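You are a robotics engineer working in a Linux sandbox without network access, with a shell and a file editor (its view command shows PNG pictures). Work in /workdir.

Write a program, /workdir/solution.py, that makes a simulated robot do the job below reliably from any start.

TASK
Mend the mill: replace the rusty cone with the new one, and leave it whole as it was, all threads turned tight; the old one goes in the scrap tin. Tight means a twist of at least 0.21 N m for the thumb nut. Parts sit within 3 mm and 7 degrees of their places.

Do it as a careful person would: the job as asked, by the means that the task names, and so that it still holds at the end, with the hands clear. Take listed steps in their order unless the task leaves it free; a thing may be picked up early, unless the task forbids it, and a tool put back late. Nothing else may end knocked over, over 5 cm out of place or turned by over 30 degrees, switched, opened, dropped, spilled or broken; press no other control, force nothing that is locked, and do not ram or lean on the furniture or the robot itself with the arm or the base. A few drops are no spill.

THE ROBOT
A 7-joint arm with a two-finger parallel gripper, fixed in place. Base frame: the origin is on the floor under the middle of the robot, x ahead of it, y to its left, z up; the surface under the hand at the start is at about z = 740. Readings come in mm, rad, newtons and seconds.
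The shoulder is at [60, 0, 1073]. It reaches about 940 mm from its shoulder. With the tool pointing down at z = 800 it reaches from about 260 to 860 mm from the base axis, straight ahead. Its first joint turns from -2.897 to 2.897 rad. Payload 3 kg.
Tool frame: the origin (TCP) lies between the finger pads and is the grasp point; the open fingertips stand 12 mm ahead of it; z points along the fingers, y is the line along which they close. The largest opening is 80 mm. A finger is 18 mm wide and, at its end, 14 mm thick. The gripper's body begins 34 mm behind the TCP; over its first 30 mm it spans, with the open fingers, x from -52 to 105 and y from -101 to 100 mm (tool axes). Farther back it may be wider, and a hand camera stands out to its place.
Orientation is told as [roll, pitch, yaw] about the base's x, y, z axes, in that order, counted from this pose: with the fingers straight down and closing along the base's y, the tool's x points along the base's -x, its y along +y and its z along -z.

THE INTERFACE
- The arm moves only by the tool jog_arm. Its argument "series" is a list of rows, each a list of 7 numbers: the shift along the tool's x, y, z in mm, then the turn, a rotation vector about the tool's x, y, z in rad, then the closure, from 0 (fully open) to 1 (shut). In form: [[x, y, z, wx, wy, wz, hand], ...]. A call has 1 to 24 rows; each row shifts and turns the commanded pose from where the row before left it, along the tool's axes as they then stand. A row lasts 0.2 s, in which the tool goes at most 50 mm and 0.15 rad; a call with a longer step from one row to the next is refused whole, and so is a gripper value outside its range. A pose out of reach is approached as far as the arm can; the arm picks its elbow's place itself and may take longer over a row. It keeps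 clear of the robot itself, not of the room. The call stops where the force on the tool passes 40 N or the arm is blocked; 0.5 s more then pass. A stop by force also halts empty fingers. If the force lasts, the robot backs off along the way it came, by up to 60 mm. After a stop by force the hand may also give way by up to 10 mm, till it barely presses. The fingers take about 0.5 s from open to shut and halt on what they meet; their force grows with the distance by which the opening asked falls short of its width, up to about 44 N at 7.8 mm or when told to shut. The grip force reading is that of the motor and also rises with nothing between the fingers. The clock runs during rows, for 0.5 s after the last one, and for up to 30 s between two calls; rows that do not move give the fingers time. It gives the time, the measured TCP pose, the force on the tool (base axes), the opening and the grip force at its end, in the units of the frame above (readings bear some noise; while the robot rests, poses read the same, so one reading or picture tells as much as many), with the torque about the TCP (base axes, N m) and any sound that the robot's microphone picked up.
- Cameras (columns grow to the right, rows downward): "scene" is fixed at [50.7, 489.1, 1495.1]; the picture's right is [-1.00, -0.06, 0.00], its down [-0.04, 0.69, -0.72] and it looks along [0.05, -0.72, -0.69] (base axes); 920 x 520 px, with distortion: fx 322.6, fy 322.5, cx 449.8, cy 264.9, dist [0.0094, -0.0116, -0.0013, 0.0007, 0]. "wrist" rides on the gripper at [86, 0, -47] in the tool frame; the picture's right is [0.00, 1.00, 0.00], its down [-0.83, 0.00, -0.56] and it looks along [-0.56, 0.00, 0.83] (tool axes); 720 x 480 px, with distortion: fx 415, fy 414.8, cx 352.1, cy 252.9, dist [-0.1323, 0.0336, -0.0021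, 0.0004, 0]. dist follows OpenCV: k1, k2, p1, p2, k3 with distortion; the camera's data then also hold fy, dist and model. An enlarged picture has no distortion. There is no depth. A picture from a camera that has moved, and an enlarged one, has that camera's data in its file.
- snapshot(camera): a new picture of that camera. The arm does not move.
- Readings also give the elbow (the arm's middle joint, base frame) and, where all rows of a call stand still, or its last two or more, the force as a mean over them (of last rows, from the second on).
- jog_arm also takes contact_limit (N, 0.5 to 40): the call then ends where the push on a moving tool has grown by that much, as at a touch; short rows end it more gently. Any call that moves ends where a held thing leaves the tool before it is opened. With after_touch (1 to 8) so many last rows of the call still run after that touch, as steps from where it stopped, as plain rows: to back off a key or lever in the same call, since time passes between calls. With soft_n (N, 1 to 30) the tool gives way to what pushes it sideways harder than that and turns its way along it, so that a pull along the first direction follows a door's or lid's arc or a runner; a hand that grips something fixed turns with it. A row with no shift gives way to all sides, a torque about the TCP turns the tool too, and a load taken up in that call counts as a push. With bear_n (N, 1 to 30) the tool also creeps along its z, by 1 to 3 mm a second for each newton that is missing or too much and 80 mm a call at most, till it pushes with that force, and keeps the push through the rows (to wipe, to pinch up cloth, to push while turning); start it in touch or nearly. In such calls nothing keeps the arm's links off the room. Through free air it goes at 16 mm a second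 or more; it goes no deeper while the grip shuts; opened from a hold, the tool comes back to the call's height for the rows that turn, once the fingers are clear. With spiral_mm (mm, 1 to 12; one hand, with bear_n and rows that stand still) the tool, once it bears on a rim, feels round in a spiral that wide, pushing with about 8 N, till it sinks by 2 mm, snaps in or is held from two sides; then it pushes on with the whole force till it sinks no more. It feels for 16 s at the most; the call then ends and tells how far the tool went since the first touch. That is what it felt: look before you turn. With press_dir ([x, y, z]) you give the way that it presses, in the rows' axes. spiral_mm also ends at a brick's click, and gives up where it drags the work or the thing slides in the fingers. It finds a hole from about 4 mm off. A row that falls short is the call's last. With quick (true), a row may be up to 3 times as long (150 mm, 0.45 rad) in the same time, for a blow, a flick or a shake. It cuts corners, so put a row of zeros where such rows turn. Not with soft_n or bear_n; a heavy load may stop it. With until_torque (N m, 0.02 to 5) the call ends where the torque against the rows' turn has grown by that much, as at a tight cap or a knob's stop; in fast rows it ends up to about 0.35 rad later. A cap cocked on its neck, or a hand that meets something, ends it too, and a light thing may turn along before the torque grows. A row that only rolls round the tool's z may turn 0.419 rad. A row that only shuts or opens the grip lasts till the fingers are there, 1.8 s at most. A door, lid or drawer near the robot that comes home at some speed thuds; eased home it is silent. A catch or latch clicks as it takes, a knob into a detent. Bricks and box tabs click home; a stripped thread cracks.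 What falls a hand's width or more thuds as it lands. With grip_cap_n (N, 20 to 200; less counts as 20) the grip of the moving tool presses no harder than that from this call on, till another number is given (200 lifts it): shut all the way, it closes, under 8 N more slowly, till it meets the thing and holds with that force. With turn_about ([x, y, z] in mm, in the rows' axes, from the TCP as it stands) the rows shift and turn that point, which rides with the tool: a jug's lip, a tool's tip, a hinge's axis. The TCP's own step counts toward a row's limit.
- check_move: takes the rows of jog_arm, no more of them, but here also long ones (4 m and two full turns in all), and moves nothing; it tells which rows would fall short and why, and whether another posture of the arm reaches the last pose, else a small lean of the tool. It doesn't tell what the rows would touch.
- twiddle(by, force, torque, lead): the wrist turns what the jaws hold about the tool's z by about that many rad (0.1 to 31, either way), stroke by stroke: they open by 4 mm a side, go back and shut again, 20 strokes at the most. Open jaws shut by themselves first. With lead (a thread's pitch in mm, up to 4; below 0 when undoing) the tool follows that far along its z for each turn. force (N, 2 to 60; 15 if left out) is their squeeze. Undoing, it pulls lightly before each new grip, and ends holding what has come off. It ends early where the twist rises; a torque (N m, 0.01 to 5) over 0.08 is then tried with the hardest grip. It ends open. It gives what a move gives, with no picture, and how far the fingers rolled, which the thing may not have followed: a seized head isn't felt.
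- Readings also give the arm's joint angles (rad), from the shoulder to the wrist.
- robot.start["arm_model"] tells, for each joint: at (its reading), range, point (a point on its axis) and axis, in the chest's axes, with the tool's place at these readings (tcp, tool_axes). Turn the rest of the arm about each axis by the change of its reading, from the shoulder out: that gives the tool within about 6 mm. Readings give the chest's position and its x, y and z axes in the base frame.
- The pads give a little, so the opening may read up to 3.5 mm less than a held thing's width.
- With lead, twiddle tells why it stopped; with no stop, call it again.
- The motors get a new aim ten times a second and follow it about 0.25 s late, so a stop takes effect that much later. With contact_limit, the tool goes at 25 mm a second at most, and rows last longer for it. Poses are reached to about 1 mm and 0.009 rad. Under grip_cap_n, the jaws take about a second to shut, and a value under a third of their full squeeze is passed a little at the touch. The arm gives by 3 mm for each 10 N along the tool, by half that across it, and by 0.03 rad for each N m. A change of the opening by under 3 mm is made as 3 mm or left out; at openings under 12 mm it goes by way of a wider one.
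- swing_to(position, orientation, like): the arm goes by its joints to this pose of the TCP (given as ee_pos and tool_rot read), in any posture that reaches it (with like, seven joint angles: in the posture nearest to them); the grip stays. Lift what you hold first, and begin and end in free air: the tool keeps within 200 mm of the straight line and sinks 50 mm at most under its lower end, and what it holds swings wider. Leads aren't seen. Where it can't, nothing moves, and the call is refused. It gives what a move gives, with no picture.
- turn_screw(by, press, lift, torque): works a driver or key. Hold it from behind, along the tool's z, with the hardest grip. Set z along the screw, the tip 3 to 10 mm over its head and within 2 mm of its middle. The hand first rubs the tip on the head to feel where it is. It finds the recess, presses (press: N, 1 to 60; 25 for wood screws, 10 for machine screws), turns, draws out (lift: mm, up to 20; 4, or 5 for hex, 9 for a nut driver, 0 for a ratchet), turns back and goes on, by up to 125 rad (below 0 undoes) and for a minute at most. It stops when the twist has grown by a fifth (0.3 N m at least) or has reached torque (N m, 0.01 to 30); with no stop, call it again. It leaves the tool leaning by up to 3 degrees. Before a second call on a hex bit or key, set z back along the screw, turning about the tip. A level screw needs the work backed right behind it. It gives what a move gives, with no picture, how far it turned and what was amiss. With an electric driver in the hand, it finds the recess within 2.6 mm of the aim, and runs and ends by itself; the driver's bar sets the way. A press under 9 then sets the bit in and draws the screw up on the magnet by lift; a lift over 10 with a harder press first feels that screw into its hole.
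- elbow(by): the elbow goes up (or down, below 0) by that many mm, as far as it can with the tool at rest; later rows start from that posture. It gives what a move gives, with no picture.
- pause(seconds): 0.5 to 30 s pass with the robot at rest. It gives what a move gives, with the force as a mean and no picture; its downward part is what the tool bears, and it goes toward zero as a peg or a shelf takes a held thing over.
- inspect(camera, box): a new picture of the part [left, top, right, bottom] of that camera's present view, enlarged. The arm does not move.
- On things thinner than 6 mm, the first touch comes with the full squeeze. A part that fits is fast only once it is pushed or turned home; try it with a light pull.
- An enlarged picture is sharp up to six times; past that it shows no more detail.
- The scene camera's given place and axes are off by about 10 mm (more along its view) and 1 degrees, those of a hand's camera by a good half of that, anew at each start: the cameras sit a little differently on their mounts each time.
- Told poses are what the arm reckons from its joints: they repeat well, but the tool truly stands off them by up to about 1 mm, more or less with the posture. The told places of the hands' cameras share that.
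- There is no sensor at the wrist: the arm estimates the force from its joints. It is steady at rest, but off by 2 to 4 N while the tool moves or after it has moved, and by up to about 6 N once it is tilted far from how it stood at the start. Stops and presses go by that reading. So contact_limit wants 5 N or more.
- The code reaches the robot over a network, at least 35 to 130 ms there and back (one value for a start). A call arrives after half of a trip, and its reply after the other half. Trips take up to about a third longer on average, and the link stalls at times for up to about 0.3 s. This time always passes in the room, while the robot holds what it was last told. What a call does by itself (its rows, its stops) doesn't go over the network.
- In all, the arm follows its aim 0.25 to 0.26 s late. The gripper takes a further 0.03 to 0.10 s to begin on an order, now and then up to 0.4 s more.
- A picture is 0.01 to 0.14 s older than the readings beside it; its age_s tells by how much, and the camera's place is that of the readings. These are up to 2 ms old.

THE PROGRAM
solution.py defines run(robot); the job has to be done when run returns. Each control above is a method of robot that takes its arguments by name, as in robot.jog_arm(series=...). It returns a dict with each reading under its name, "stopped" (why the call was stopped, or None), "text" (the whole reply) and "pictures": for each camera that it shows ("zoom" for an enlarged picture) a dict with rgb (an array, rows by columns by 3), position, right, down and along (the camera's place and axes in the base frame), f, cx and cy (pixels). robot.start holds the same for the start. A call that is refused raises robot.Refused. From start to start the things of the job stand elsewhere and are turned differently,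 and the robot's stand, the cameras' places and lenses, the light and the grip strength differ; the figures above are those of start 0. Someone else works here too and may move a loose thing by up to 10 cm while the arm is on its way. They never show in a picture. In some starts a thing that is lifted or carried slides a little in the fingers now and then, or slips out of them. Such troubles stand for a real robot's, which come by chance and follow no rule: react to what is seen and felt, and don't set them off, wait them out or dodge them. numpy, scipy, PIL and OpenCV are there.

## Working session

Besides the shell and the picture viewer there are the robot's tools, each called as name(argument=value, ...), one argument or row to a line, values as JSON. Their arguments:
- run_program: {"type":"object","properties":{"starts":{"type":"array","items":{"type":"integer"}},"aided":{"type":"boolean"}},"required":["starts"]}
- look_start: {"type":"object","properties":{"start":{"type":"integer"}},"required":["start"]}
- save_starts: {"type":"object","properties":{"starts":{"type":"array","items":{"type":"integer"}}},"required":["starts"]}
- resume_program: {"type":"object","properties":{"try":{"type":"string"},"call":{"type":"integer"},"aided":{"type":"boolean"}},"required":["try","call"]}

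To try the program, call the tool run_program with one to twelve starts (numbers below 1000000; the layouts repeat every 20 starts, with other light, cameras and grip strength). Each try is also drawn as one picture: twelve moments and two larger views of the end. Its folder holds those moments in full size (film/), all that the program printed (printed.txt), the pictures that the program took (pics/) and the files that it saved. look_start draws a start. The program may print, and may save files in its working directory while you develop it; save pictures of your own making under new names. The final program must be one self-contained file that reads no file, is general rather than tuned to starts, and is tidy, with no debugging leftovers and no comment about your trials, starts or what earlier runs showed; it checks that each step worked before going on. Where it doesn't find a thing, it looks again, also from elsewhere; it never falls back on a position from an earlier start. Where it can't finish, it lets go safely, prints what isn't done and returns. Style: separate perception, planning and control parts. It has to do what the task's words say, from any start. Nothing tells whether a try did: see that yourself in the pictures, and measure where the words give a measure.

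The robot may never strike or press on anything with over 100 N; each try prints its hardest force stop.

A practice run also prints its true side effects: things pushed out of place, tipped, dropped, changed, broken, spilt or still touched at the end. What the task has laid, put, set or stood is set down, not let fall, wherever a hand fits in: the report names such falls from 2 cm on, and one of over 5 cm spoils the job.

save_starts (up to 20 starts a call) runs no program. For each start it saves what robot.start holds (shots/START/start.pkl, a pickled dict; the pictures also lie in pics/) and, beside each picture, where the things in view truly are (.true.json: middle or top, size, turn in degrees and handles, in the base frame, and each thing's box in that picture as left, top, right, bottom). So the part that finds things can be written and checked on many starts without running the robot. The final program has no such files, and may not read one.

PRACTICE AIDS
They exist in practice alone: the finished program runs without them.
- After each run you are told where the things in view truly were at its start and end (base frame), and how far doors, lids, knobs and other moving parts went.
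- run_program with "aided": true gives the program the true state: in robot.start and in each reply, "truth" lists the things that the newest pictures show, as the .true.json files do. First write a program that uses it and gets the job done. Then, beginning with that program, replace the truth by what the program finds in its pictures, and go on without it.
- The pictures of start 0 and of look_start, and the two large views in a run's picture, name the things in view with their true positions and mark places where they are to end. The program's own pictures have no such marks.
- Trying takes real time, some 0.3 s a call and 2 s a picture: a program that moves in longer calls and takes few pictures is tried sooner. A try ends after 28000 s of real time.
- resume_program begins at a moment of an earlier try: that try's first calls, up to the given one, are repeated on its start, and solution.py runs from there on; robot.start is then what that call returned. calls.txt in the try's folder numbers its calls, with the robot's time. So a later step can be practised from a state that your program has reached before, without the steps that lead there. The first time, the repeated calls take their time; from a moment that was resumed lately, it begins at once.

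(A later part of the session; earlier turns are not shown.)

```bash
cd /workdir; cat src/3_plan.py
```

```text
# ======================================================================================
# Planning
# ======================================================================================
# A stance of the hand is (x, y, z, yaw, lean, roll): the middle of its pads and how it is turned.
# A grip is the pose of a held part in the tool's frame.

SHOULDER = np.array([60.0, 0.0, 1073.0])
UPPER_ARM, FOREARM, FOREARM_KINK, WRIST_OFFSET, WRIST_BACK = 326.6, 392.8, 0.21, 88.0, 207.0
MID_TWIST = 0.785              # yaw against the arm's heading in the middle of the last joint's range
CAMERA, SIGHT = np.array([86.0, 0.0, -47.0]), np.array([-0.49, 0.0, 0.872])
POINTING_DOWN = frame(turn=(0, np.pi, 0))
TURNS = span(-np.pi, np.pi, np.pi / 12)[1:]
LEANS = np.radians([-30, -20, -10, 0, 7, 15, 30, 42, 50, 58])
DEEPEST = SHAFT_TOP - 99       # with the pads any lower, the camera's strut lands on the shaft ...
DODGE = 0.1                    # ... unless the hand rolls this far aside
BALL = Lathe(((26, -44), (50, -15), (50, 15))).surface(12)


def tool_pose(stance):
    x, y, z, yaw, lean, roll = stance
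    return (standing(x, y, z, yaw) @ frame(turn=(roll, 0, 0)) @ frame(turn=(0, lean + np.pi, 0))
            @ frame((0, 0, -PAD_AHEAD)))


def wound(yaw, position):
    """The same yaw, counted as the wrist has to wind to it."""
    middle = heading(position[:3] - SHOULDER) + MID_TWIST
    return middle + wrap(yaw - middle)


def stance_of(tool):
    pads = apply(tool, (0, 0, PAD_AHEAD))
    yaw, roll, lean = Rotation.from_matrix((tool @ POINTING_DOWN)[:3, :3]).as_euler("ZXY")
    return np.array([*pads, wound(yaw, pads), lean, roll])


def stance_at(pads, yaw, lean, roll=0.0):
    return np.array([*pads, wound(yaw, pads), lean, roll])


def raised(stance, by):
    return stance + [0, 0, by, 0, 0, 0]


def between(start, goal, step, turn):
    """Evenly spaced stances after the start, up to the goal."""
    count = max(1, np.linalg.norm((goal - start)[:3]) / step, np.linalg.norm((goal - start)[3:]) / turn)
    return np.linspace(start, goal, int(np.ceil(count)) + 1)[1:]


def turning(start, goal):
    return 0.3 * np.linalg.norm((goal - start)[3:])


def posture(stance):
    """The hand's root, the wrist, the elbow and the forearm's axis when the elbow is up."""
    tool = tool_pose(stance)
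    along = tool[:3, 2]
    root = tool[:3, 3] - WRIST_BACK * along
    axis = flat(heading(root - SHOULDER))
    for _ in range(4):
        offset = axis - (axis @ along) * along
        wrist = root - WRIST_OFFSET * offset / np.linalg.norm(offset)
        line = wrist - SHOULDER
        out, reach = flat(heading(line)), np.linalg.norm(line)
        cosine = (reach ** 2 + FOREARM ** 2 - UPPER_ARM ** 2) / (2 * reach * FOREARM)
        pitch = np.arcsin(line[2] / reach) - np.arccos(min(cosine, 1))
        axis = out * np.cos(pitch - FOREARM_KINK) + UP * np.sin(pitch - FOREARM_KINK)
    return root, wrist, wrist - FOREARM * (out * np.cos(pitch) + UP * np.sin(pitch)), axis


def stretch(stance):
    """How far the arm is toward each of its limits: 0 is at ease, 1 is at the limit."""
    root, wrist, _, axis = posture(stance)
    x, y, z = tool_pose(stance)[:3, :3].T
    reach, bend = np.linalg.norm(wrist - SHOULDER), np.arccos(axis @ z)
    twist = abs(wrap(np.arctan2((wrist - root) @ y, (wrist - root) @ x) - MID_TWIST))
    yaw = stance[3] - heading(stance[:3] - SHOULDER)
    ranges = ((reach, 630, 712), (reach, 360, 270), (bend, 0.7, 0.15), (twist, 2.3, 2.8),
              (yaw, -1.9, -2.3), (yaw, 2.9, 3.5))
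    return np.maximum([(value - easy) / (limit - easy) for value, easy, limit in ranges], 0)


def strain(stance, allowed=1.0):
    """A cost that grows as the arm nears its limits, and is infinite past them."""
    shares = stretch(stance)
    return np.inf if np.any(shares > allowed) else 2 * np.sum(shares ** 2)


def hand_points(opening):
    return np.vstack([skin(HAND, 8), finger(-1, round(opening)), finger(1, round(opening))])


def arm_points(stance, points):
    """Points of the arm's end in the room; `points` are those that ride with the tool."""
    root, wrist, elbow, _ = posture(stance)
    balls = [BALL + centre for centre in (root, wrist, *np.linspace(wrist, elbow, 7)[1:4])]
    return np.vstack([apply(tool_pose(stance), points), *balls])


def lowest(pose, points):
    return apply(pose, points)[:, 2].min()


def cheapest(options, extra):
    """The (cost, option) of least cost, to which extra(option) is added as seldom as will do."""
    best = np.inf, None
    for cost, option in sorted(options, key=lambda entry: entry[0]):
        if cost >= best[0]:
            break
        cost += extra(option)
        if cost < best[0]:
            best = cost, option
    return best


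class Room:
    """The free space over the table: for some margins, a map of the heights to stay over."""
    MARGINS = ((15, 12, 0), (8, 5, 1), (3, 0, 3))      # beside, above, and the cost of having no more

    def __init__(self, scene, without=()):
        self.cell = scene.cell
        heights = np.maximum(scene.clutter(), scene.tops(set(scene.poses) - set(without)))
        self.floors = [scene.table + cv2.dilate(heights + above * (heights > 0), disc(beside))
                       for beside, above, _ in self.MARGINS]

    def shortfall(self, points):
        """How far these points have to rise to be well clear."""
        return max(0.0, (self.floors[0][self.cell(points)] - points[:, 2]).max())

    def cramp(self, points):
        cells = self.cell(points)
        for floor, (_, _, cost) in zip(self.floors, self.MARGINS):
            if np.all(floor[cells] <= points[:, 2] + 0.5):
                return cost
        return np.inf


class Planner:
    """Chooses stances and paths. Those that the arm has failed at are shunned from then on."""

    def __init__(self, scene):
        self.scene = scene
        self.failed = []
        self.crank_lead = 0.0      # the crank is put on this far ahead, as tightening the nut drags it back

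    def cost(self, stance, points, room):
        cost = max(strain(stance), strain(raised(stance, 40)))
        if cost < np.inf:
            cost += room.cramp(arm_points(stance, points))
        return cost + sum(4 for other in self.failed
                          if np.linalg.norm((stance - other) * [1, 1, 0.2, 150, 150, 0]) < 60)

    def hover(self, stance, points, least=25.0):
        """The stance over this one from which the hand is free to travel."""
        return raised(stance, max(least, Room(self.scene).shortfall(arm_points(stance, points))))

    def route(self, start, goal, points, level):
        """The corners of a clear path, or None. With `level` the hand keeps to its lean on the way."""
        room = Room(self.scene)
        middle = (start + goal)[:3] / 2
        allowed = np.maximum(stretch(start) + 0.1, 1.05)
        options = [(0.0, [])]
        for back in (0, 100, 200):
            spot = middle - back * flat(heading(middle - SHOULDER))
            easy = heading(spot - SHOULDER) + MID_TWIST + np.array([-2.3, 2.3])
            for lean in (1,) if level else (1, 0):
                vias = [np.array([*spot, np.clip(end[3], *easy), lean * end[4], 0]) for end in (start, goal)]
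                options.append((1 + back / 100, vias))

        def lifted(vias):
            corners = [start, *vias, goal]
            path = np.vstack([between(a, b, 10, 0.06) for a, b in zip(corners, corners[1:])])
            needs = [(stance[2], room.shortfall(arm_points(stance, points))) for stance in path]
            height = max((z + need for z, need in needs if need > 0.5), default=0)
            return [raised(corner, max(0, height - corner[2])) for corner in corners] + [goal]

        def worst_strain(vias):
            corners = lifted(vias)
            path = np.vstack([between(a, b, 40, 0.15) for a, b in zip(corners, corners[1:])])
            return 0.5 * max(strain(stance, allowed) for stance in path)

        _, vias = cheapest(options, worst_strain)
        return None if vias is None else lifted(vias)

    def vantage(self, target, distance, current, points, wish=None):
        """A stance from which the camera has a free view of a point, turned about as wished."""
        room = Room(self.scene)
        wish = current if wish is None else wish
        sight = CAMERA + span(0, distance - 90, 10)[:, None] * SIGHT
        options = []
        for turn, lean, farther in grid(TURNS, sorted({0.0, LEAN / 2, LEAN, wish[4]}), (0, 30, 70, 130)):
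            tool = tool_pose((0, 0, 0, wish[3] + turn, lean, 0))
            stance = stance_at(target - apply(tool, CAMERA + (distance + farther) * SIGHT), wish[3] + turn, lean)
            options.append((3 * turning(wish, stance) + farther / 100, stance))
        return cheapest(options, lambda stance: self.cost(stance, np.vstack([points, sight]), room))[1]

    # ---- taking a part

    def takings(self, part, pose, for_mill):
        """Ways to take a part that lies at a pose, as (cost, (stance, opening, width))."""
        on_shaft = self.scene.is_on_shaft(pose)
        level = self.scene.levels(part.middle(pose)[None])[0]
        if on_shaft or for_mill:
            (x, z, width), leans = part.hold, (part.lean,)
        else:
            (x, z, width), leans = part.handle, LEANS[1:-2] if is_upright(pose) else LEANS
        pads = apply(pose, (x, 0, z))
        roll = DODGE if on_shaft and pads[2] < self.scene.table + DEEPEST else 0.0
        if abs(pose[2, 2]) < 0.9:
            yaws = [(heading(pose[:, 2]) + turn, 0) for turn in (0, np.pi)]
        elif part is CRANK and x == 0:
            yaws = [(heading(pose[:, 0]) + turn + skew, turn / 2 + abs(skew))
                    for turn in (0, np.pi) for skew in (-0.2, -0.1, 0, 0.1, 0.2)]
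        else:
            yaws = [(heading(pose[:, 0]) + turn, 0) for turn in TURNS]
        for lean in leans:
            tips = lowest(tool_pose((*pads, 0, lean, 0)), finger(1, width))
            rise = max(0.0, level + 1.5 - tips)
            for yaw, cost in yaws:
                stance = stance_at(pads + rise * UP, yaw, lean, roll)
                for spare in (18, 9):
                    yield cost + rise / 5 + (18 - spare) / 9, (stance, min(width + spare, 79), width)

    def taking(self, part, for_mill, current, pose=None):
        """The cost and best (stance, opening, width) for taking a part; for_mill asks for the seating grip."""
        scene = self.scene
        pose = scene.poses[part] if pose is None else pose
        on_shaft = scene.is_on_shaft(pose)
        room = Room(scene, [part, MILL, *scene.parts(SEATED, ON_SHAFT)] if on_shaft else [part])

        def extra(option):
            stance, opening, _ = option
            cost = self.cost(stance, hand_points(opening), room)
            if cost == np.inf or on_shaft:
                return cost
            grip = np.linalg.inv(tool_pose(stance)) @ pose
            if for_mill:
                seating = stance_of(scene.seat(part) @ np.linalg.inv(grip))
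                return cost + min(strain(seating), np.inf if part is CRANK else 1.5)
            if any(solid.inside(apply(grip, part.bulk)).any() for solid in HAND):
                return np.inf
            return cost + min(setting[0] for setting in settings(part, grip))

        options = [(cost + turning(current, option[0]), option)
                   for cost, option in self.takings(part, pose, for_mill)]
        return cheapest(options, extra)

    # ---- putting a part down

    def free_spots(self, part):
        """Spots on the table that have room for a part, with their costs."""
        scene = self.scene
        mill = scene.poses[MILL][:2, 3]
        spots = around(mill, 520, 20)
        free = (scene.clutter() == 0) & (scene.tops(scene.poses) == 0)
        gaps = CELL * cv2.distanceTransform(free.astype(np.uint8), cv2.DIST_L2, 5)[scene.cell(spots)]
        gaps -= np.ptp(part.bulk[:, 0]) / 2
        costs = np.hypot(*(spots - mill).T) / 150 + np.maximum(60 - gaps, 0) / 15
        costs += np.maximum(np.hypot(*(spots - SHOULDER[:2]).T) - np.hypot(*(mill - SHOULDER[:2])), 0) / 40
        for thing, berth in ((MILL, 160), (TIN, 130), (NEW_CONE, 135)):
            if thing in scene.poses:
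                costs += np.maximum(berth - np.hypot(*(spots - scene.middle(thing)[:2]).T), 0) / 10
        return [(cost, np.array([*spot, scene.table])) for cost, spot in zip(costs[gaps > 15], spots[gaps > 15])]

    def putting(self, part, grip, place, current, regrip=False):
        """The best stance for setting a held part down on the table or in the tin, or None.

        With `regrip`, the grip that seats the part has to be possible there afterwards."""
        scene = self.scene
        room = Room(scene)
        points = np.vstack([hand_points(min(part.girth + 10, 79)), apply(grip, part.bulk)])
        ways = sorted(settings(part, grip), key=lambda setting: setting[0])
        if place == IN_TIN:
            spots = [(np.hypot(*offset) / 20, apply(scene.poses[TIN], (*offset, TIN_FLOOR)))
                     for offset in grid(span(-20, 20, 10), span(-20, 20, 10))]
        else:
            spots, ways = self.free_spots(part), ways[:1]
        options = []
        for (tilt_cost, lean, offset), turn in ((way, turn) for way in ways for turn in TURNS):
            yaw = current[3] + turn
            shift = apply(standing(0, 0, 0, yaw), offset)
            for cost, spot in spots:
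                stance = stance_at(spot + shift, yaw, lean)
                options.append((cost + tilt_cost + 0.3 * abs(stance[3] - current[3]), stance))

        def extra(stance):
            cost = self.cost(stance, points, room)
            pose = tool_pose(stance) @ grip
            if cost < np.inf and regrip and is_upright(pose):
                cost += max(0.0, self.taking(part, True, stance, pose)[0] - 1.5)
            return cost

        return cheapest(options, extra)[1]

    def seating(self, part, grip, current):
        """The best stance in which a held part would be on its seat, or None."""
        scene = self.scene
        room = Room(scene, [MILL, *scene.parts(SEATED, ON_SHAFT)])
        options = []
        for turn in (self.crank_lead,) if part is CRANK else TURNS:
            stance = stance_of(scene.seat(part) @ frame(turn=(0, 0, turn)) @ np.linalg.inv(grip))
            options.append((turning(current, stance) + (turn != 0), stance))
        return cheapest(options, lambda stance: self.cost(stance, hand_points(part.hold[2] + 18), room))[1]


def next_step(scene):
    """The part to move next and the place for it, or None when the mill is mended."""
    mounted = [part for part in (OLD_CONE, *MENDED) if part in scene.parts(SEATED, ON_SHAFT)]
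    if OLD_CONE in mounted[:-1]:
        return mounted[-1], ON_TABLE
    if OLD_CONE not in scene.parts(IN_TIN):
        return OLD_CONE, IN_TIN
    for index, part in enumerate(MENDED):
        if part not in scene.parts(SEATED):
            return (mounted[-1], ON_TABLE) if set(mounted) & set(MENDED[index + 1:]) else (part, SEATED)
    return None


def settings(part, grip):
    """Ways to set a held part down, as (cost, lean, where the pads are from the spot at yaw 0).

    The cost counts how far the part is from upright and how far it has yet to sink."""
    righting = wrap(np.arctan2(grip[0, 2], -grip[2, 2]))
    for lean in (*LEANS, np.clip(righting, LEANS[0], LEANS[-1])):
        tool = tool_pose((0, 0, 0, 0, lean, 0))
        pose = tool @ grip
        foot = lowest(pose, part.bulk)
        gap = max(0.0, foot - lowest(tool, hand_points(part.girth)) + 1)
        if gap < 14:
            yield 3 * np.arccos(min(pose[2, 2], 1)) + gap / 12, lean, np.array([*-part.middle(pose)[:2], gap - foot])


def level_stance(stance, part, grip, level):
    """The height of the pads at which the held part or the hand comes down on a level."""
    tool = tool_pose(stance)
    return stance[2] + level - min(lowest(tool @ grip, part.bulk), lowest(tool, hand_points(part.girth)) - 1)
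```

```bash
cd /workdir; sed -n 1,300p src/4_job.py
```

```text
# ======================================================================================
# Control
# ======================================================================================

TABLE = 740.0
PITCH, THREAD = 1.25, 7.5      # the pitch and the length of the nut's thread
TIGHT = 0.35                   # the twist to which the nut is turned, in N m; 0.21 is asked
SQUEEZE = 30.0


class Mishap(Exception):
    """A step went wrong in a way that another try may mend."""


class NoWay(Mishap):
    """A move can't be made, and wasn't begun."""


class DeadEnd(Exception):
    """The job can't be finished."""


class Arm:
    """Moves in terms of stances. `aim` is the commanded stance, `stance` the measured one."""

    def __init__(self, robot):
        self.robot = robot
        self.aim = None
        self.note(robot.start)
        self.aim = self.stance
        self.closure = float(np.clip(1 - self.width / 80, 0, 1))

    def note(self, reply):
        turn = Rotation.from_euler("xyz", reply["tool_rot"]).as_rotvec()
        self.tool = frame(reply["ee_pos"], turn) @ POINTING_DOWN
        self.stance = stance_of(self.tool)
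        if self.aim is not None and abs(self.stance[4]) > 0.1:
            self.stance[3] = self.aim[3] + wrap(self.stance[3] - self.aim[3])
        self.width, self.squeeze = reply["width"], reply["gripper_force"]
        self.stopped = reply["stopped"] or ""
        if self.stopped:
            self.aim = self.stance
        return reply

    def rows(self, stances):
        poses = [tool_pose(stance) for stance in (self.aim, *stances)]
        steps = [np.linalg.inv(a) @ b for a, b in zip(poses, poses[1:])]
        return [[*map(float, step[:3, 3]), *map(float, Rotation.from_matrix(step[:3, :3]).as_rotvec()), self.closure]
                for step in steps]

    def can_follow(self, corners):
        stances = np.vstack([between(a, b, 150, 0.5) for a, b in zip([self.aim, *corners], corners)])
        return "would fall short" not in self.robot.check_move(series=self.rows(stances)[:24])

    def move(self, goal, step=30.0, **options):
        """Go straight toward a stance; returns why the arm was stopped on the way, if it was."""
        rows = self.rows([*between(self.aim, goal, step, 0.13), goal])
        self.aim = goal
        for first in range(0, len(rows), 24):
            self.note(self.robot.jog_arm(series=rows[first:first + 24], **options))
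            if self.stopped:
                break
        return self.stopped

    def go(self, goal, step=30.0, **options):
        """Get to a stance, making up for what the arm falls short by."""
        for _ in range(2):
            if self.move(goal, step, **options):
                raise Mishap(f"the arm was {self.stopped}")
            error = self.stance - goal
            if np.linalg.norm(error[:3]) < 3 and np.abs(error[3:]).max() < 0.03:
                return
            self.aim = self.stance
        raise Mishap("the arm fell short of its aim")

    def ease(self, goal, limit=9.0):
        """Get to a stance slowly, stopping at any touch; the second leg makes up for the first one's lag."""
        way = np.linalg.norm((goal - self.aim)[:3])
        if way > 14:
            self.go(goal + (self.aim - goal) * 7 / way, 5.0, contact_limit=limit)
        self.aim = self.stance
        self.go(goal, 3.0, contact_limit=limit)

    def feel(self, goal, limit=6.0):
        """Creep toward a stance; True if something was touched on the way."""
        return bool(self.move(goal, 1.3, contact_limit=limit))

    def hand(self, opening, cap=200.0):
        self.closure = float(np.clip(1 - opening / 80, 0, 1))
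        self.note(self.robot.jog_arm(series=[[0, 0, 0, 0, 0, 0, self.closure]] * 2, grip_cap_n=cap))

    def holds(self, width):
        return self.closure == 1 and self.squeeze > 5 and -5 < self.width - width < 3

    def twiddle(self, turn, torque):
        """Turn what lies between the jaws along the nut's thread; returns how far the fingers rolled."""
        reply = self.note(self.robot.twiddle(by=turn, lead=float(np.copysign(PITCH, turn)), force=20, torque=torque))
        self.aim = self.stance
        self.closure = 1.0 if self.squeeze > 5 else float(np.clip(1 - self.width / 80, 0, 1))
        return abs(reply["fingers rolled"])

    def search_down(self):
        """Bear down lightly and feel round for the way in."""
        down = [float(v) for v in -self.tool[2, :3]]
        self.note(self.robot.jog_arm(series=[[0, 0, 0, 0, 0, 0, self.closure]] * 3,
                                     bear_n=8, spiral_mm=5, press_dir=down))
        self.aim = self.stance

    def wait(self, seconds):
        self.note(self.robot.pause(seconds=seconds))

    def picture(self):
        return self.robot.snapshot(camera="wrist")["pictures"]["wrist"]


class Job:
    """The steps of the job, each checked by sight or by feel."""

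    def __init__(self, robot):
        self.arm = Arm(robot)
        self.mount = np.eye(4)
        self.scene = self.planner = None
        self.references = []       # the survey's stances and pictures
        self.home = set(STACK)     # parts that are known to be on their seats
        self.part = None           # what the hand holds
        self.grip = None           # its pose in the tool's frame ...
        self.seen = None           # ... and that pose as the pictures have it
        self.grip_width = 0.0
        self.for_mill = False      # whether it can be seated in that grip

    # ---- looking and getting about

    def points(self):
        """Points on the hand and on what it holds, in the tool's frame."""
        load = [apply(self.grip, self.part.bulk)] if self.part else []
        return np.vstack([hand_points(self.arm.width), *load])

    def picture(self, margin=6):
        fingers = [apply(self.arm.tool, finger(side, round(self.arm.width))) for side in (-1, 1)]
        return View(self.arm.picture(), self.mount).without(*fingers, margin=margin)

    def look(self):
        """A picture of the table; it first takes in whether a held part has slid in the fingers."""
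        view = self.picture()
        if self.part:
            self.check_hold()
            seen = held_pose(view, self.part, self.arm.tool, self.seen)
            if seen is not None and np.linalg.norm((seen - self.seen)[::2, 3]) > 1.0:
                self.grip = frame((seen - self.seen)[:3, 3] * [1, 0, 1]) @ self.grip
                self.seen = seen
            view = view.without(apply(self.arm.tool @ self.seen, self.part.bulk), margin=8)
        self.scene.add_to_map(view)
        return view

    def check_hold(self):
        if not self.arm.holds(self.grip_width):
            raise Mishap(f"the {self.part.name} has left the fingers")

    def travel(self, goal):
        corners = self.planner.route(self.arm.aim, goal, self.points(), level=self.part is not None)
        if corners is None or not self.arm.can_follow(corners):
            self.planner.failed.append(goal)
            raise NoWay("the arm has no way there")
        for corner in corners:
            if np.abs((corner - self.arm.aim) * [1, 1, 1, 100, 100, 100]).max() > 1:
                self.arm.go(corner)

    def face(self, target, distance, wish=None):
        """Bring the camera to where it has a free view of a point."""
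        stance = self.planner.vantage(target, distance, self.arm.aim, self.points(), wish)
        if stance is None:
            raise NoWay("there is no place to look from")
        self.travel(stance)

    def withdraw(self):
        """Rise straight up till the hand and what it holds are free."""
        self.arm.go(self.planner.hover(self.arm.aim, self.points()), 5.0, contact_limit=14.0)

    def survey(self):
        """Find the mill, calibrate the camera on it, and map the table with the tin and the new cone."""
        for y in (150, -100, 380, -330):
            self.arm.move(raised(self.arm.aim, max(0, TABLE + 330 - self.arm.aim[2])))
            self.arm.move(np.array([430, y, TABLE + 360, 0, 0, 0]))
            first = self.picture(30)
            spots = around((620, y), 520, 6)
            found = search(first, mill_with(STACK), np.column_stack([spots, np.full(len(spots), TABLE)]), 6)
            if found and self.study(first, found[0]):
                return
        raise DeadEnd("the mill was not found")

    def study(self, first, mill):
        """Look round a likely mill and at the table in front of it; False if it isn't the mill."""
        self.scene = Scene(mill)
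        self.planner = Planner(self.scene)
        self.scene.add_to_map(first)
        ahead = heading(mill[:3, 3] - SHOULDER)
        middle = mill[:3, 3] + 80 * UP
        stances, views = [self.arm.aim], []
        for target, distance, turn, lean in (
                (mill[:3, 3] + (-220, 170, 0), 450, 0, 0), (mill[:3, 3] + (-220, -170, 0), 450, 0, 0),
                (middle, 350, -1.4, 0), (middle, 300, -1.57, LEAN), (middle, 350, 0, 0),
                (middle, 350, 1.4, 0), (middle, 300, 1.57, LEAN), (middle, 300, 2.5, LEAN)):
            with suppress(Mishap):
                self.face(target, distance, stance_at(target, ahead + turn, lean))
                stances.append(self.arm.aim)
                views.append(self.picture(30))
        close = views[2:]
        if len(close) < 4:
            return False
        mill = calibrate(close, mill)
        if np.median([support(view, mill_with(STACK).solids, mill)[0] for view in close]) < 0.5:
            self.mount[:] = np.eye(4)
            return False
        self.scene = scene = Scene(mill)
        self.planner = Planner(scene)
        for view in (first, *views):
            scene.add_to_map(view)
        scene.clear_map_under(MILL)
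        crank = scene.spot_of(CRANK)
        if not (scene.recognise(close, CRANK, crank) or self.examine(CRANK, crank)):
            raise DeadEnd("the crank was not found")
        scene.crank_turn += scene.crank_error()
        for thing in (TIN, NEW_CONE):
            scene.locate([first, *views], thing)
            if thing not in scene.poses:
                self.find(thing)
            scene.clear_map_under(thing)
        self.references = [(stance, scene.without_parts(view)) for stance, view in zip(stances, [first, *views])]
        return True

    def examine(self, thing, spot):
        """Look at a spot from three sides; True if the thing is there."""
        views = []
        for turn, lean in ((-1.3, LEAN), (-0.7, 0), (1.0, 0)):
            with suppress(NoWay):
                wish = stance_at(spot, heading(spot - SHOULDER) + turn, lean)
                self.face(spot, 220 if isinstance(thing, Part) else 320, wish)
                views.append(self.look())
        return len(views) > 1 and self.scene.recognise(views, thing, spot)

    def suspects(self, thing, last):
        """Go about and yield spots where a missing thing may be, beginning near its last place.

        They are where the table has changed since the survey, or else where something looks like it."""
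        scene = self.scene

        def distance(reference):
            view = reference[1]
            return np.linalg.norm(view.pixels(np.array([*last[:2], scene.table])) - view.centre)

        for stance, before in sorted(self.references, key=distance):
            with suppress(NoWay):
                self.travel(stance)
                yield from scene.changes(self.look(), before, thing)[:2]
        if thing in (TIN, NEW_CONE):
            spots = scene.poses[MILL][:3, 3] + grid((-250, 50), (-400, -130, 130, 400), (0,))
            for spot in sorted(spots, key=lambda spot: np.linalg.norm(spot - last)):
                with suppress(NoWay):
                    self.face(spot, 380, stance_at(spot, heading(spot - SHOULDER) - 1.4, LEAN))
                    yield from map(thing.middle, scene.sight(self.look(), thing, spot, 230)[:1])

    def find(self, thing):
        """Look hard for a thing: where it was last seen, and then all over the table."""
        scene = self.scene
        last, tried = self.arm.stance[:3], []
        if thing in scene.poses:
            last = scene.spot_of(thing)
            if self.examine(thing, last) or thing in self.home:
                return
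            if isinstance(thing, Part):
                del scene.poses[thing]
        for spot in self.suspects(thing, last):
            if all(np.linalg.norm(spot - other) > 20 for other in tried):
                tried.append(spot)
                if self.examine(thing, spot):
                    return
        raise DeadEnd(f"the {thing.name} was not found")

    def check(self, thing, view):
        """Bring a thing's pose up to date, finding it anew if need be; True if it was as expected."""
        as_expected = self.scene.confirm(view, thing)
        if not as_expected:
            self.find(thing)
        return as_expected

    def inspect(self, part, wish=None):
        """Take a close look at a part, and at the mill if it is on that.

        The height of a part on the shaft shows only from the side; one that is known to be home isn't doubted."""
        scene = self.scene
        at_mill = scene.is_on_shaft(scene.poses[part])
        trusted = part in self.home and part is not CRANK
        if at_mill and not trusted:
            wish = (self.arm.aim if wish is None else wish) * [1, 1, 1, 1, 0, 0]
        self.face(scene.middle(part), 230 if at_mill else 190, wish)
        view = self.look()
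        if at_mill:
            self.check(MILL, view)
        if not trusted:
            self.check(part, view)
```

```bash
cd /workdir; sed -n 300,600p src/4_job.py
```

```text
            self.check(part, view)

    # ---- taking a part

    def plan_taking(self, part, goal):
        seatable = goal == SEATED and is_upright(self.scene.poses[part])
        for self.for_mill in (True, False) if seatable else (False,):
            _, plan = self.planner.taking(part, self.for_mill, self.arm.aim)
            if plan is not None:
                return plan
        raise Mishap(f"the hand has no room to take the {part.name}")

    def take(self, part, goal, doubt):
        """Take a part after a fresh look, a hard one if there is doubt, unless it is at its goal."""
        scene, arm = self.scene, self.arm
        if part not in scene.poses:
            self.find(part)
        elif doubt and not scene.is_on_shaft(scene.poses[part]):
            self.find(part)
        else:
            self.inspect(part, self.plan_taking(part, goal)[0])
        if scene.is_at(part, goal):
            return
        stance, opening, width = self.plan_taking(part, goal)
        self.home.discard(part)
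        arm.hand(opening)
        self.travel(self.planner.hover(stance, self.points()))
        try:
            arm.ease(stance)
        except Mishap:
            self.planner.failed.append(stance)
            raise
        on_shaft = scene.is_on_shaft(scene.poses[part])
        grip = np.linalg.inv(arm.tool) @ scene.poses[part]
        grip = frame((0, -(np.linalg.inv(arm.tool) @ tool_pose(stance))[1, 3], 0)) @ grip
        if part is NUT and on_shaft:
            self.unscrew(stance)
        else:
            arm.hand(0, SQUEEZE)
        if not arm.holds(width):
            raise Mishap(f"the fingers missed the {part.name}")
        del scene.poses[part]
        self.part, self.grip, self.grip_width = part, grip, width
        if stance[5]:
            self.roll_back(stance)
        seen = held_pose(self.picture(), part, arm.tool, self.grip)
        self.seen = self.grip if seen is None else seen
        self.withdraw()

    def roll_back(self, stance):
        """Lift a part that was taken with a rolled hand till the hand has room to stand straight."""
        clear = np.array([*stance[:2], self.scene.table + DEEPEST + 2, *stance[3:]])
        self.arm.go(clear, 3.0, contact_limit=14.0)
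        straight = clear * [1, 1, 1, 1, 1, 0]
        self.arm.go(straight, contact_limit=14.0)
        self.grip = np.linalg.inv(tool_pose(stance * [1, 1, 1, 1, 1, 0])) @ tool_pose(stance) @ self.grip

    def unscrew(self, stance):
        """Turn the nut off its thread; ends holding it."""
        arm = self.arm
        top = self.scene.table + NUT.seat + NUT.hold[1] + THREAD + 1
        turned = 0.0
        for _ in range(6):
            turned += arm.twiddle(-31, 0.6)
            if arm.holds(NUT.hold[2]):
                arm.hand(0, SQUEEZE)
                return
            at_end = turned > 2 * np.pi * THREAD / PITCH or arm.stopped
            arm.hand(NUT.hold[2] + 12)
            centred = np.array([*stance[:2], min(arm.stance[2], top), arm.stance[3], 0, 0])
            arm.ease(centred)
            for _ in range(3 if at_end else 0):
                arm.hand(0, SQUEEZE)
                if not arm.feel(raised(centred, 10), 7.0):
                    return
                arm.hand(NUT.hold[2] + 12)
                arm.ease(centred)
        raise Mishap("the thumb nut does not come off")

    # ---- putting a part down

    def lower(self, stance):
        """Lower the held part till it touches at about this stance; returns how much higher that was."""
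        if not self.arm.move(raised(stance, 9), 5.0, contact_limit=8.0):
            self.arm.feel(raised(stance, -6))
        self.check_hold()
        return self.arm.stance[2] - stance[2]

    def release(self, pose):
        """Let go of the held part, which is to come to rest at this pose."""
        part, self.part = self.part, None
        self.scene.poses[part] = pose
        self.open_and_rise()

    def open_and_rise(self):
        self.arm.hand(min(self.arm.width + 14, 80))
        self.withdraw()

    def set_down(self, place, regrip=False):
        """Set the held part down on the table or in the tin, and see where it has come to rest."""
        scene, part = self.scene, self.part

        def plan():
            stance = self.planner.putting(part, self.grip, place, self.arm.aim, regrip)
            if stance is None:
                raise Mishap(f"there is no room to put the {part.name} {place}")
            return stance

        if place == IN_TIN:
            for _ in range(3):
                self.face(scene.middle(TIN), 260, plan())
                if self.check(TIN, self.look()):
                    break
        stance = plan()
        self.travel(self.planner.hover(stance, self.points()))
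        self.look()
        stance[2] = level_stance(stance, part, self.grip, scene.levels(stance[None])[0])
        if self.lower(stance) > 12:
            self.planner.failed.append(stance)
            raise Mishap(f"the {part.name} met something on the way down")
        pose = self.arm.tool @ self.grip
        middle = part.middle(pose)
        spot = np.array([*middle[:2], scene.levels(middle[None])[0]])
        if is_upright(pose):
            self.release(part.resting(0.0, heading(pose[:, 0]), spot))
            self.inspect(part)
        else:
            self.release(pose)
            self.find(part)

    def plan_seating(self):
        stance = self.planner.seating(self.part, self.grip, self.arm.aim)
        if stance is None:
            self.for_mill = False
            raise Mishap(f"the {self.part.name} can't be seated in this grip")
        return stance

    def seat(self):
        """Put the held part on the shaft and see that it is home."""
        part = self.part
        stance = self.start_on_shaft()
        if part is NUT:
            self.screw_on(stance)
        else:
            self.slide_on(stance)
        self.inspect(part)

    def start_on_shaft(self):
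        """Get the held part's bore over the shaft's tip; returns the stance in which it would be home."""
        arm, part = self.arm, self.part
        for _ in range(3):
            self.travel(raised(self.planner.hover(self.plan_seating(), self.points()), 10))
            if self.check(MILL, self.look()):
                break
        stance = self.plan_seating()
        meeting = raised(stance, SHAFT_TOP - part.seat - part.entry)
        self.travel(self.planner.hover(stance, self.points()))
        arm.ease(raised(meeting, 4))
        entered = raised(meeting, -4.5 if part is NUT else -7)
        if arm.feel(entered):
            self.work_in(entered)
        return np.array([*arm.aim[:2], *stance[2:]])

    def slide_on(self, stance):
        """Lead the held part down the shaft to its seat and let go of it."""
        scene, arm, part = self.scene, self.arm, self.part
        if stance[2] < scene.table + DEEPEST:
            clear = np.array([*stance[:2], scene.table + DEEPEST + 2, *stance[3:]])
            if arm.move(clear, 5.0, contact_limit=8.0):
                self.work_in(clear)
            stance = np.array([*arm.aim[:2], *stance[2:5], DODGE])
            arm.move(np.array([*arm.aim[:5], DODGE]), contact_limit=14.0)
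            self.lower(stance)
        elif self.lower(stance) > 7:
            self.work_in(stance)
        if part is WORM or abs(arm.stance[2] - stance[2]) < 3:
            self.home.add(part)    # the worm's foot can't be seen, but the lid seats only if the worm is home
        self.release(standing(*scene.seat(part)[:3, 3], heading((arm.tool @ self.grip)[:, 0])))

    def work_in(self, stance):
        """Work a part that has caught on an edge down to this stance."""
        self.check_hold()
        self.arm.search_down()
        if self.arm.stance[2] > stance[2] + 3.5:
            self.arm.feel(np.array([*self.arm.aim[:2], stance[2] - 2, *self.arm.aim[3:]]))
        if self.arm.stance[2] > stance[2] + 3.5:
            self.for_mill = False
            raise Mishap(f"the {self.part.name} does not go down the shaft")

    def screw_on(self, stance):
        """Set the held nut on its thread and turn it down till it is tight."""
        arm, seat = self.arm, self.scene.seat(NUT)
        arm.feel(raised(stance, 1.5))
        self.check_hold()
        self.part, self.scene.poses[NUT] = None, frame(THREAD * UP) @ seat
        height = seat[2, 3] + NUT.hold[1]
        for _ in range(5):
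            arm.hand(NUT.hold[2] + 12)
            arm.ease(np.array([*seat[:2, 3], np.clip(arm.stance[2], height, height + THREAD - 1), arm.stance[3], 0, 0]))
            arm.twiddle(31, TIGHT)
            if "torque asked" in arm.stopped:
                self.scene.poses[NUT] = seat
                self.open_and_rise()
                return
        raise Mishap("the thumb nut does not get tight")

    # ---- the job

    def recover(self):
        """Get the hand free after a mishap."""
        arm = self.arm
        arm.wait(1.5)
        arm.aim = arm.stance
        if self.part and not arm.holds(self.grip_width):
            if self.scene.is_on_shaft(arm.tool @ self.grip):
                self.scene.poses[self.part] = self.scene.seat(self.part)
            self.part = None
        if not self.part and arm.closure == 1:
            arm.hand(min(arm.width + 14, 80))
        arm.move(self.planner.hover(arm.aim, self.points(), 0.0), 5.0, contact_limit=14.0)

    def bring(self, part, goal):
        """Get a part onto the table, into the tin or onto its seat, by way of the table if need be."""
        doubt = False
        for _ in range(8):
            try:
                if not self.part:
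                    self.take(part, goal, doubt)
                doubt = False
                if self.part and goal == SEATED and self.for_mill:
                    self.seat()
                elif self.part:
                    self.set_down(IN_TIN if goal == IN_TIN else ON_TABLE, regrip=goal == SEATED)
                if self.scene.is_at(part, goal):
                    return
            except Mishap as mishap:
                print(f"Trying again: {mishap}.")
                doubt = True
                self.recover()
        raise DeadEnd(f"the {part.name} is not {goal}")

    def review(self):
        """Look the finished work over; True if nothing is amiss."""
        try:
            self.inspect(OLD_CONE)
            self.inspect(NUT)
            self.find(CRANK)
        except Mishap:
            self.recover()
        if self.scene.place_of(CRANK) == ON_SHAFT:
            self.planner.crank_lead -= np.clip(self.scene.crank_error(), -0.1, 0.1)
        return next_step(self.scene) is None

    def mend(self):
        for _ in range(4 * len(STACK)):
            self.bring(*next_step(self.scene))
            if next_step(self.scene) is None and self.review():
                return
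        raise DeadEnd("the parts do not stay on their seats")

    def let_go(self):
        """Leave what the hand holds on the table, or else on whatever lies under it."""
        self.recover()
        try:
            if self.part:
                self.set_down(ON_TABLE)
        except (Mishap, DeadEnd):
            self.recover()
        if self.part:
            self.arm.move(raised(self.arm.aim, self.scene.table - self.arm.aim[2]), 5.0, contact_limit=8.0)
            self.scene.poses[self.part], self.part = self.arm.tool @ self.grip, None
            self.recover()

    def undone(self):
        if self.scene is None:
            return ["everything"]
        goals = ((OLD_CONE, IN_TIN), *((part, SEATED) for part in MENDED))
        return [f"the {part.name} is not {goal}" for part, goal in goals if part not in self.scene.parts(goal)]


def run(robot):
    job = Job(robot)
    try:
        job.survey()
        job.mend()
        print("The mill is mended and the rusty cone is in the scrap tin.")
    except (DeadEnd, Mishap, robot.Refused) as trouble:
        if job.scene:
            job.let_go()
        print(f"Stopped: {trouble}. Not done: {'; '.join(job.undone())}.")
```

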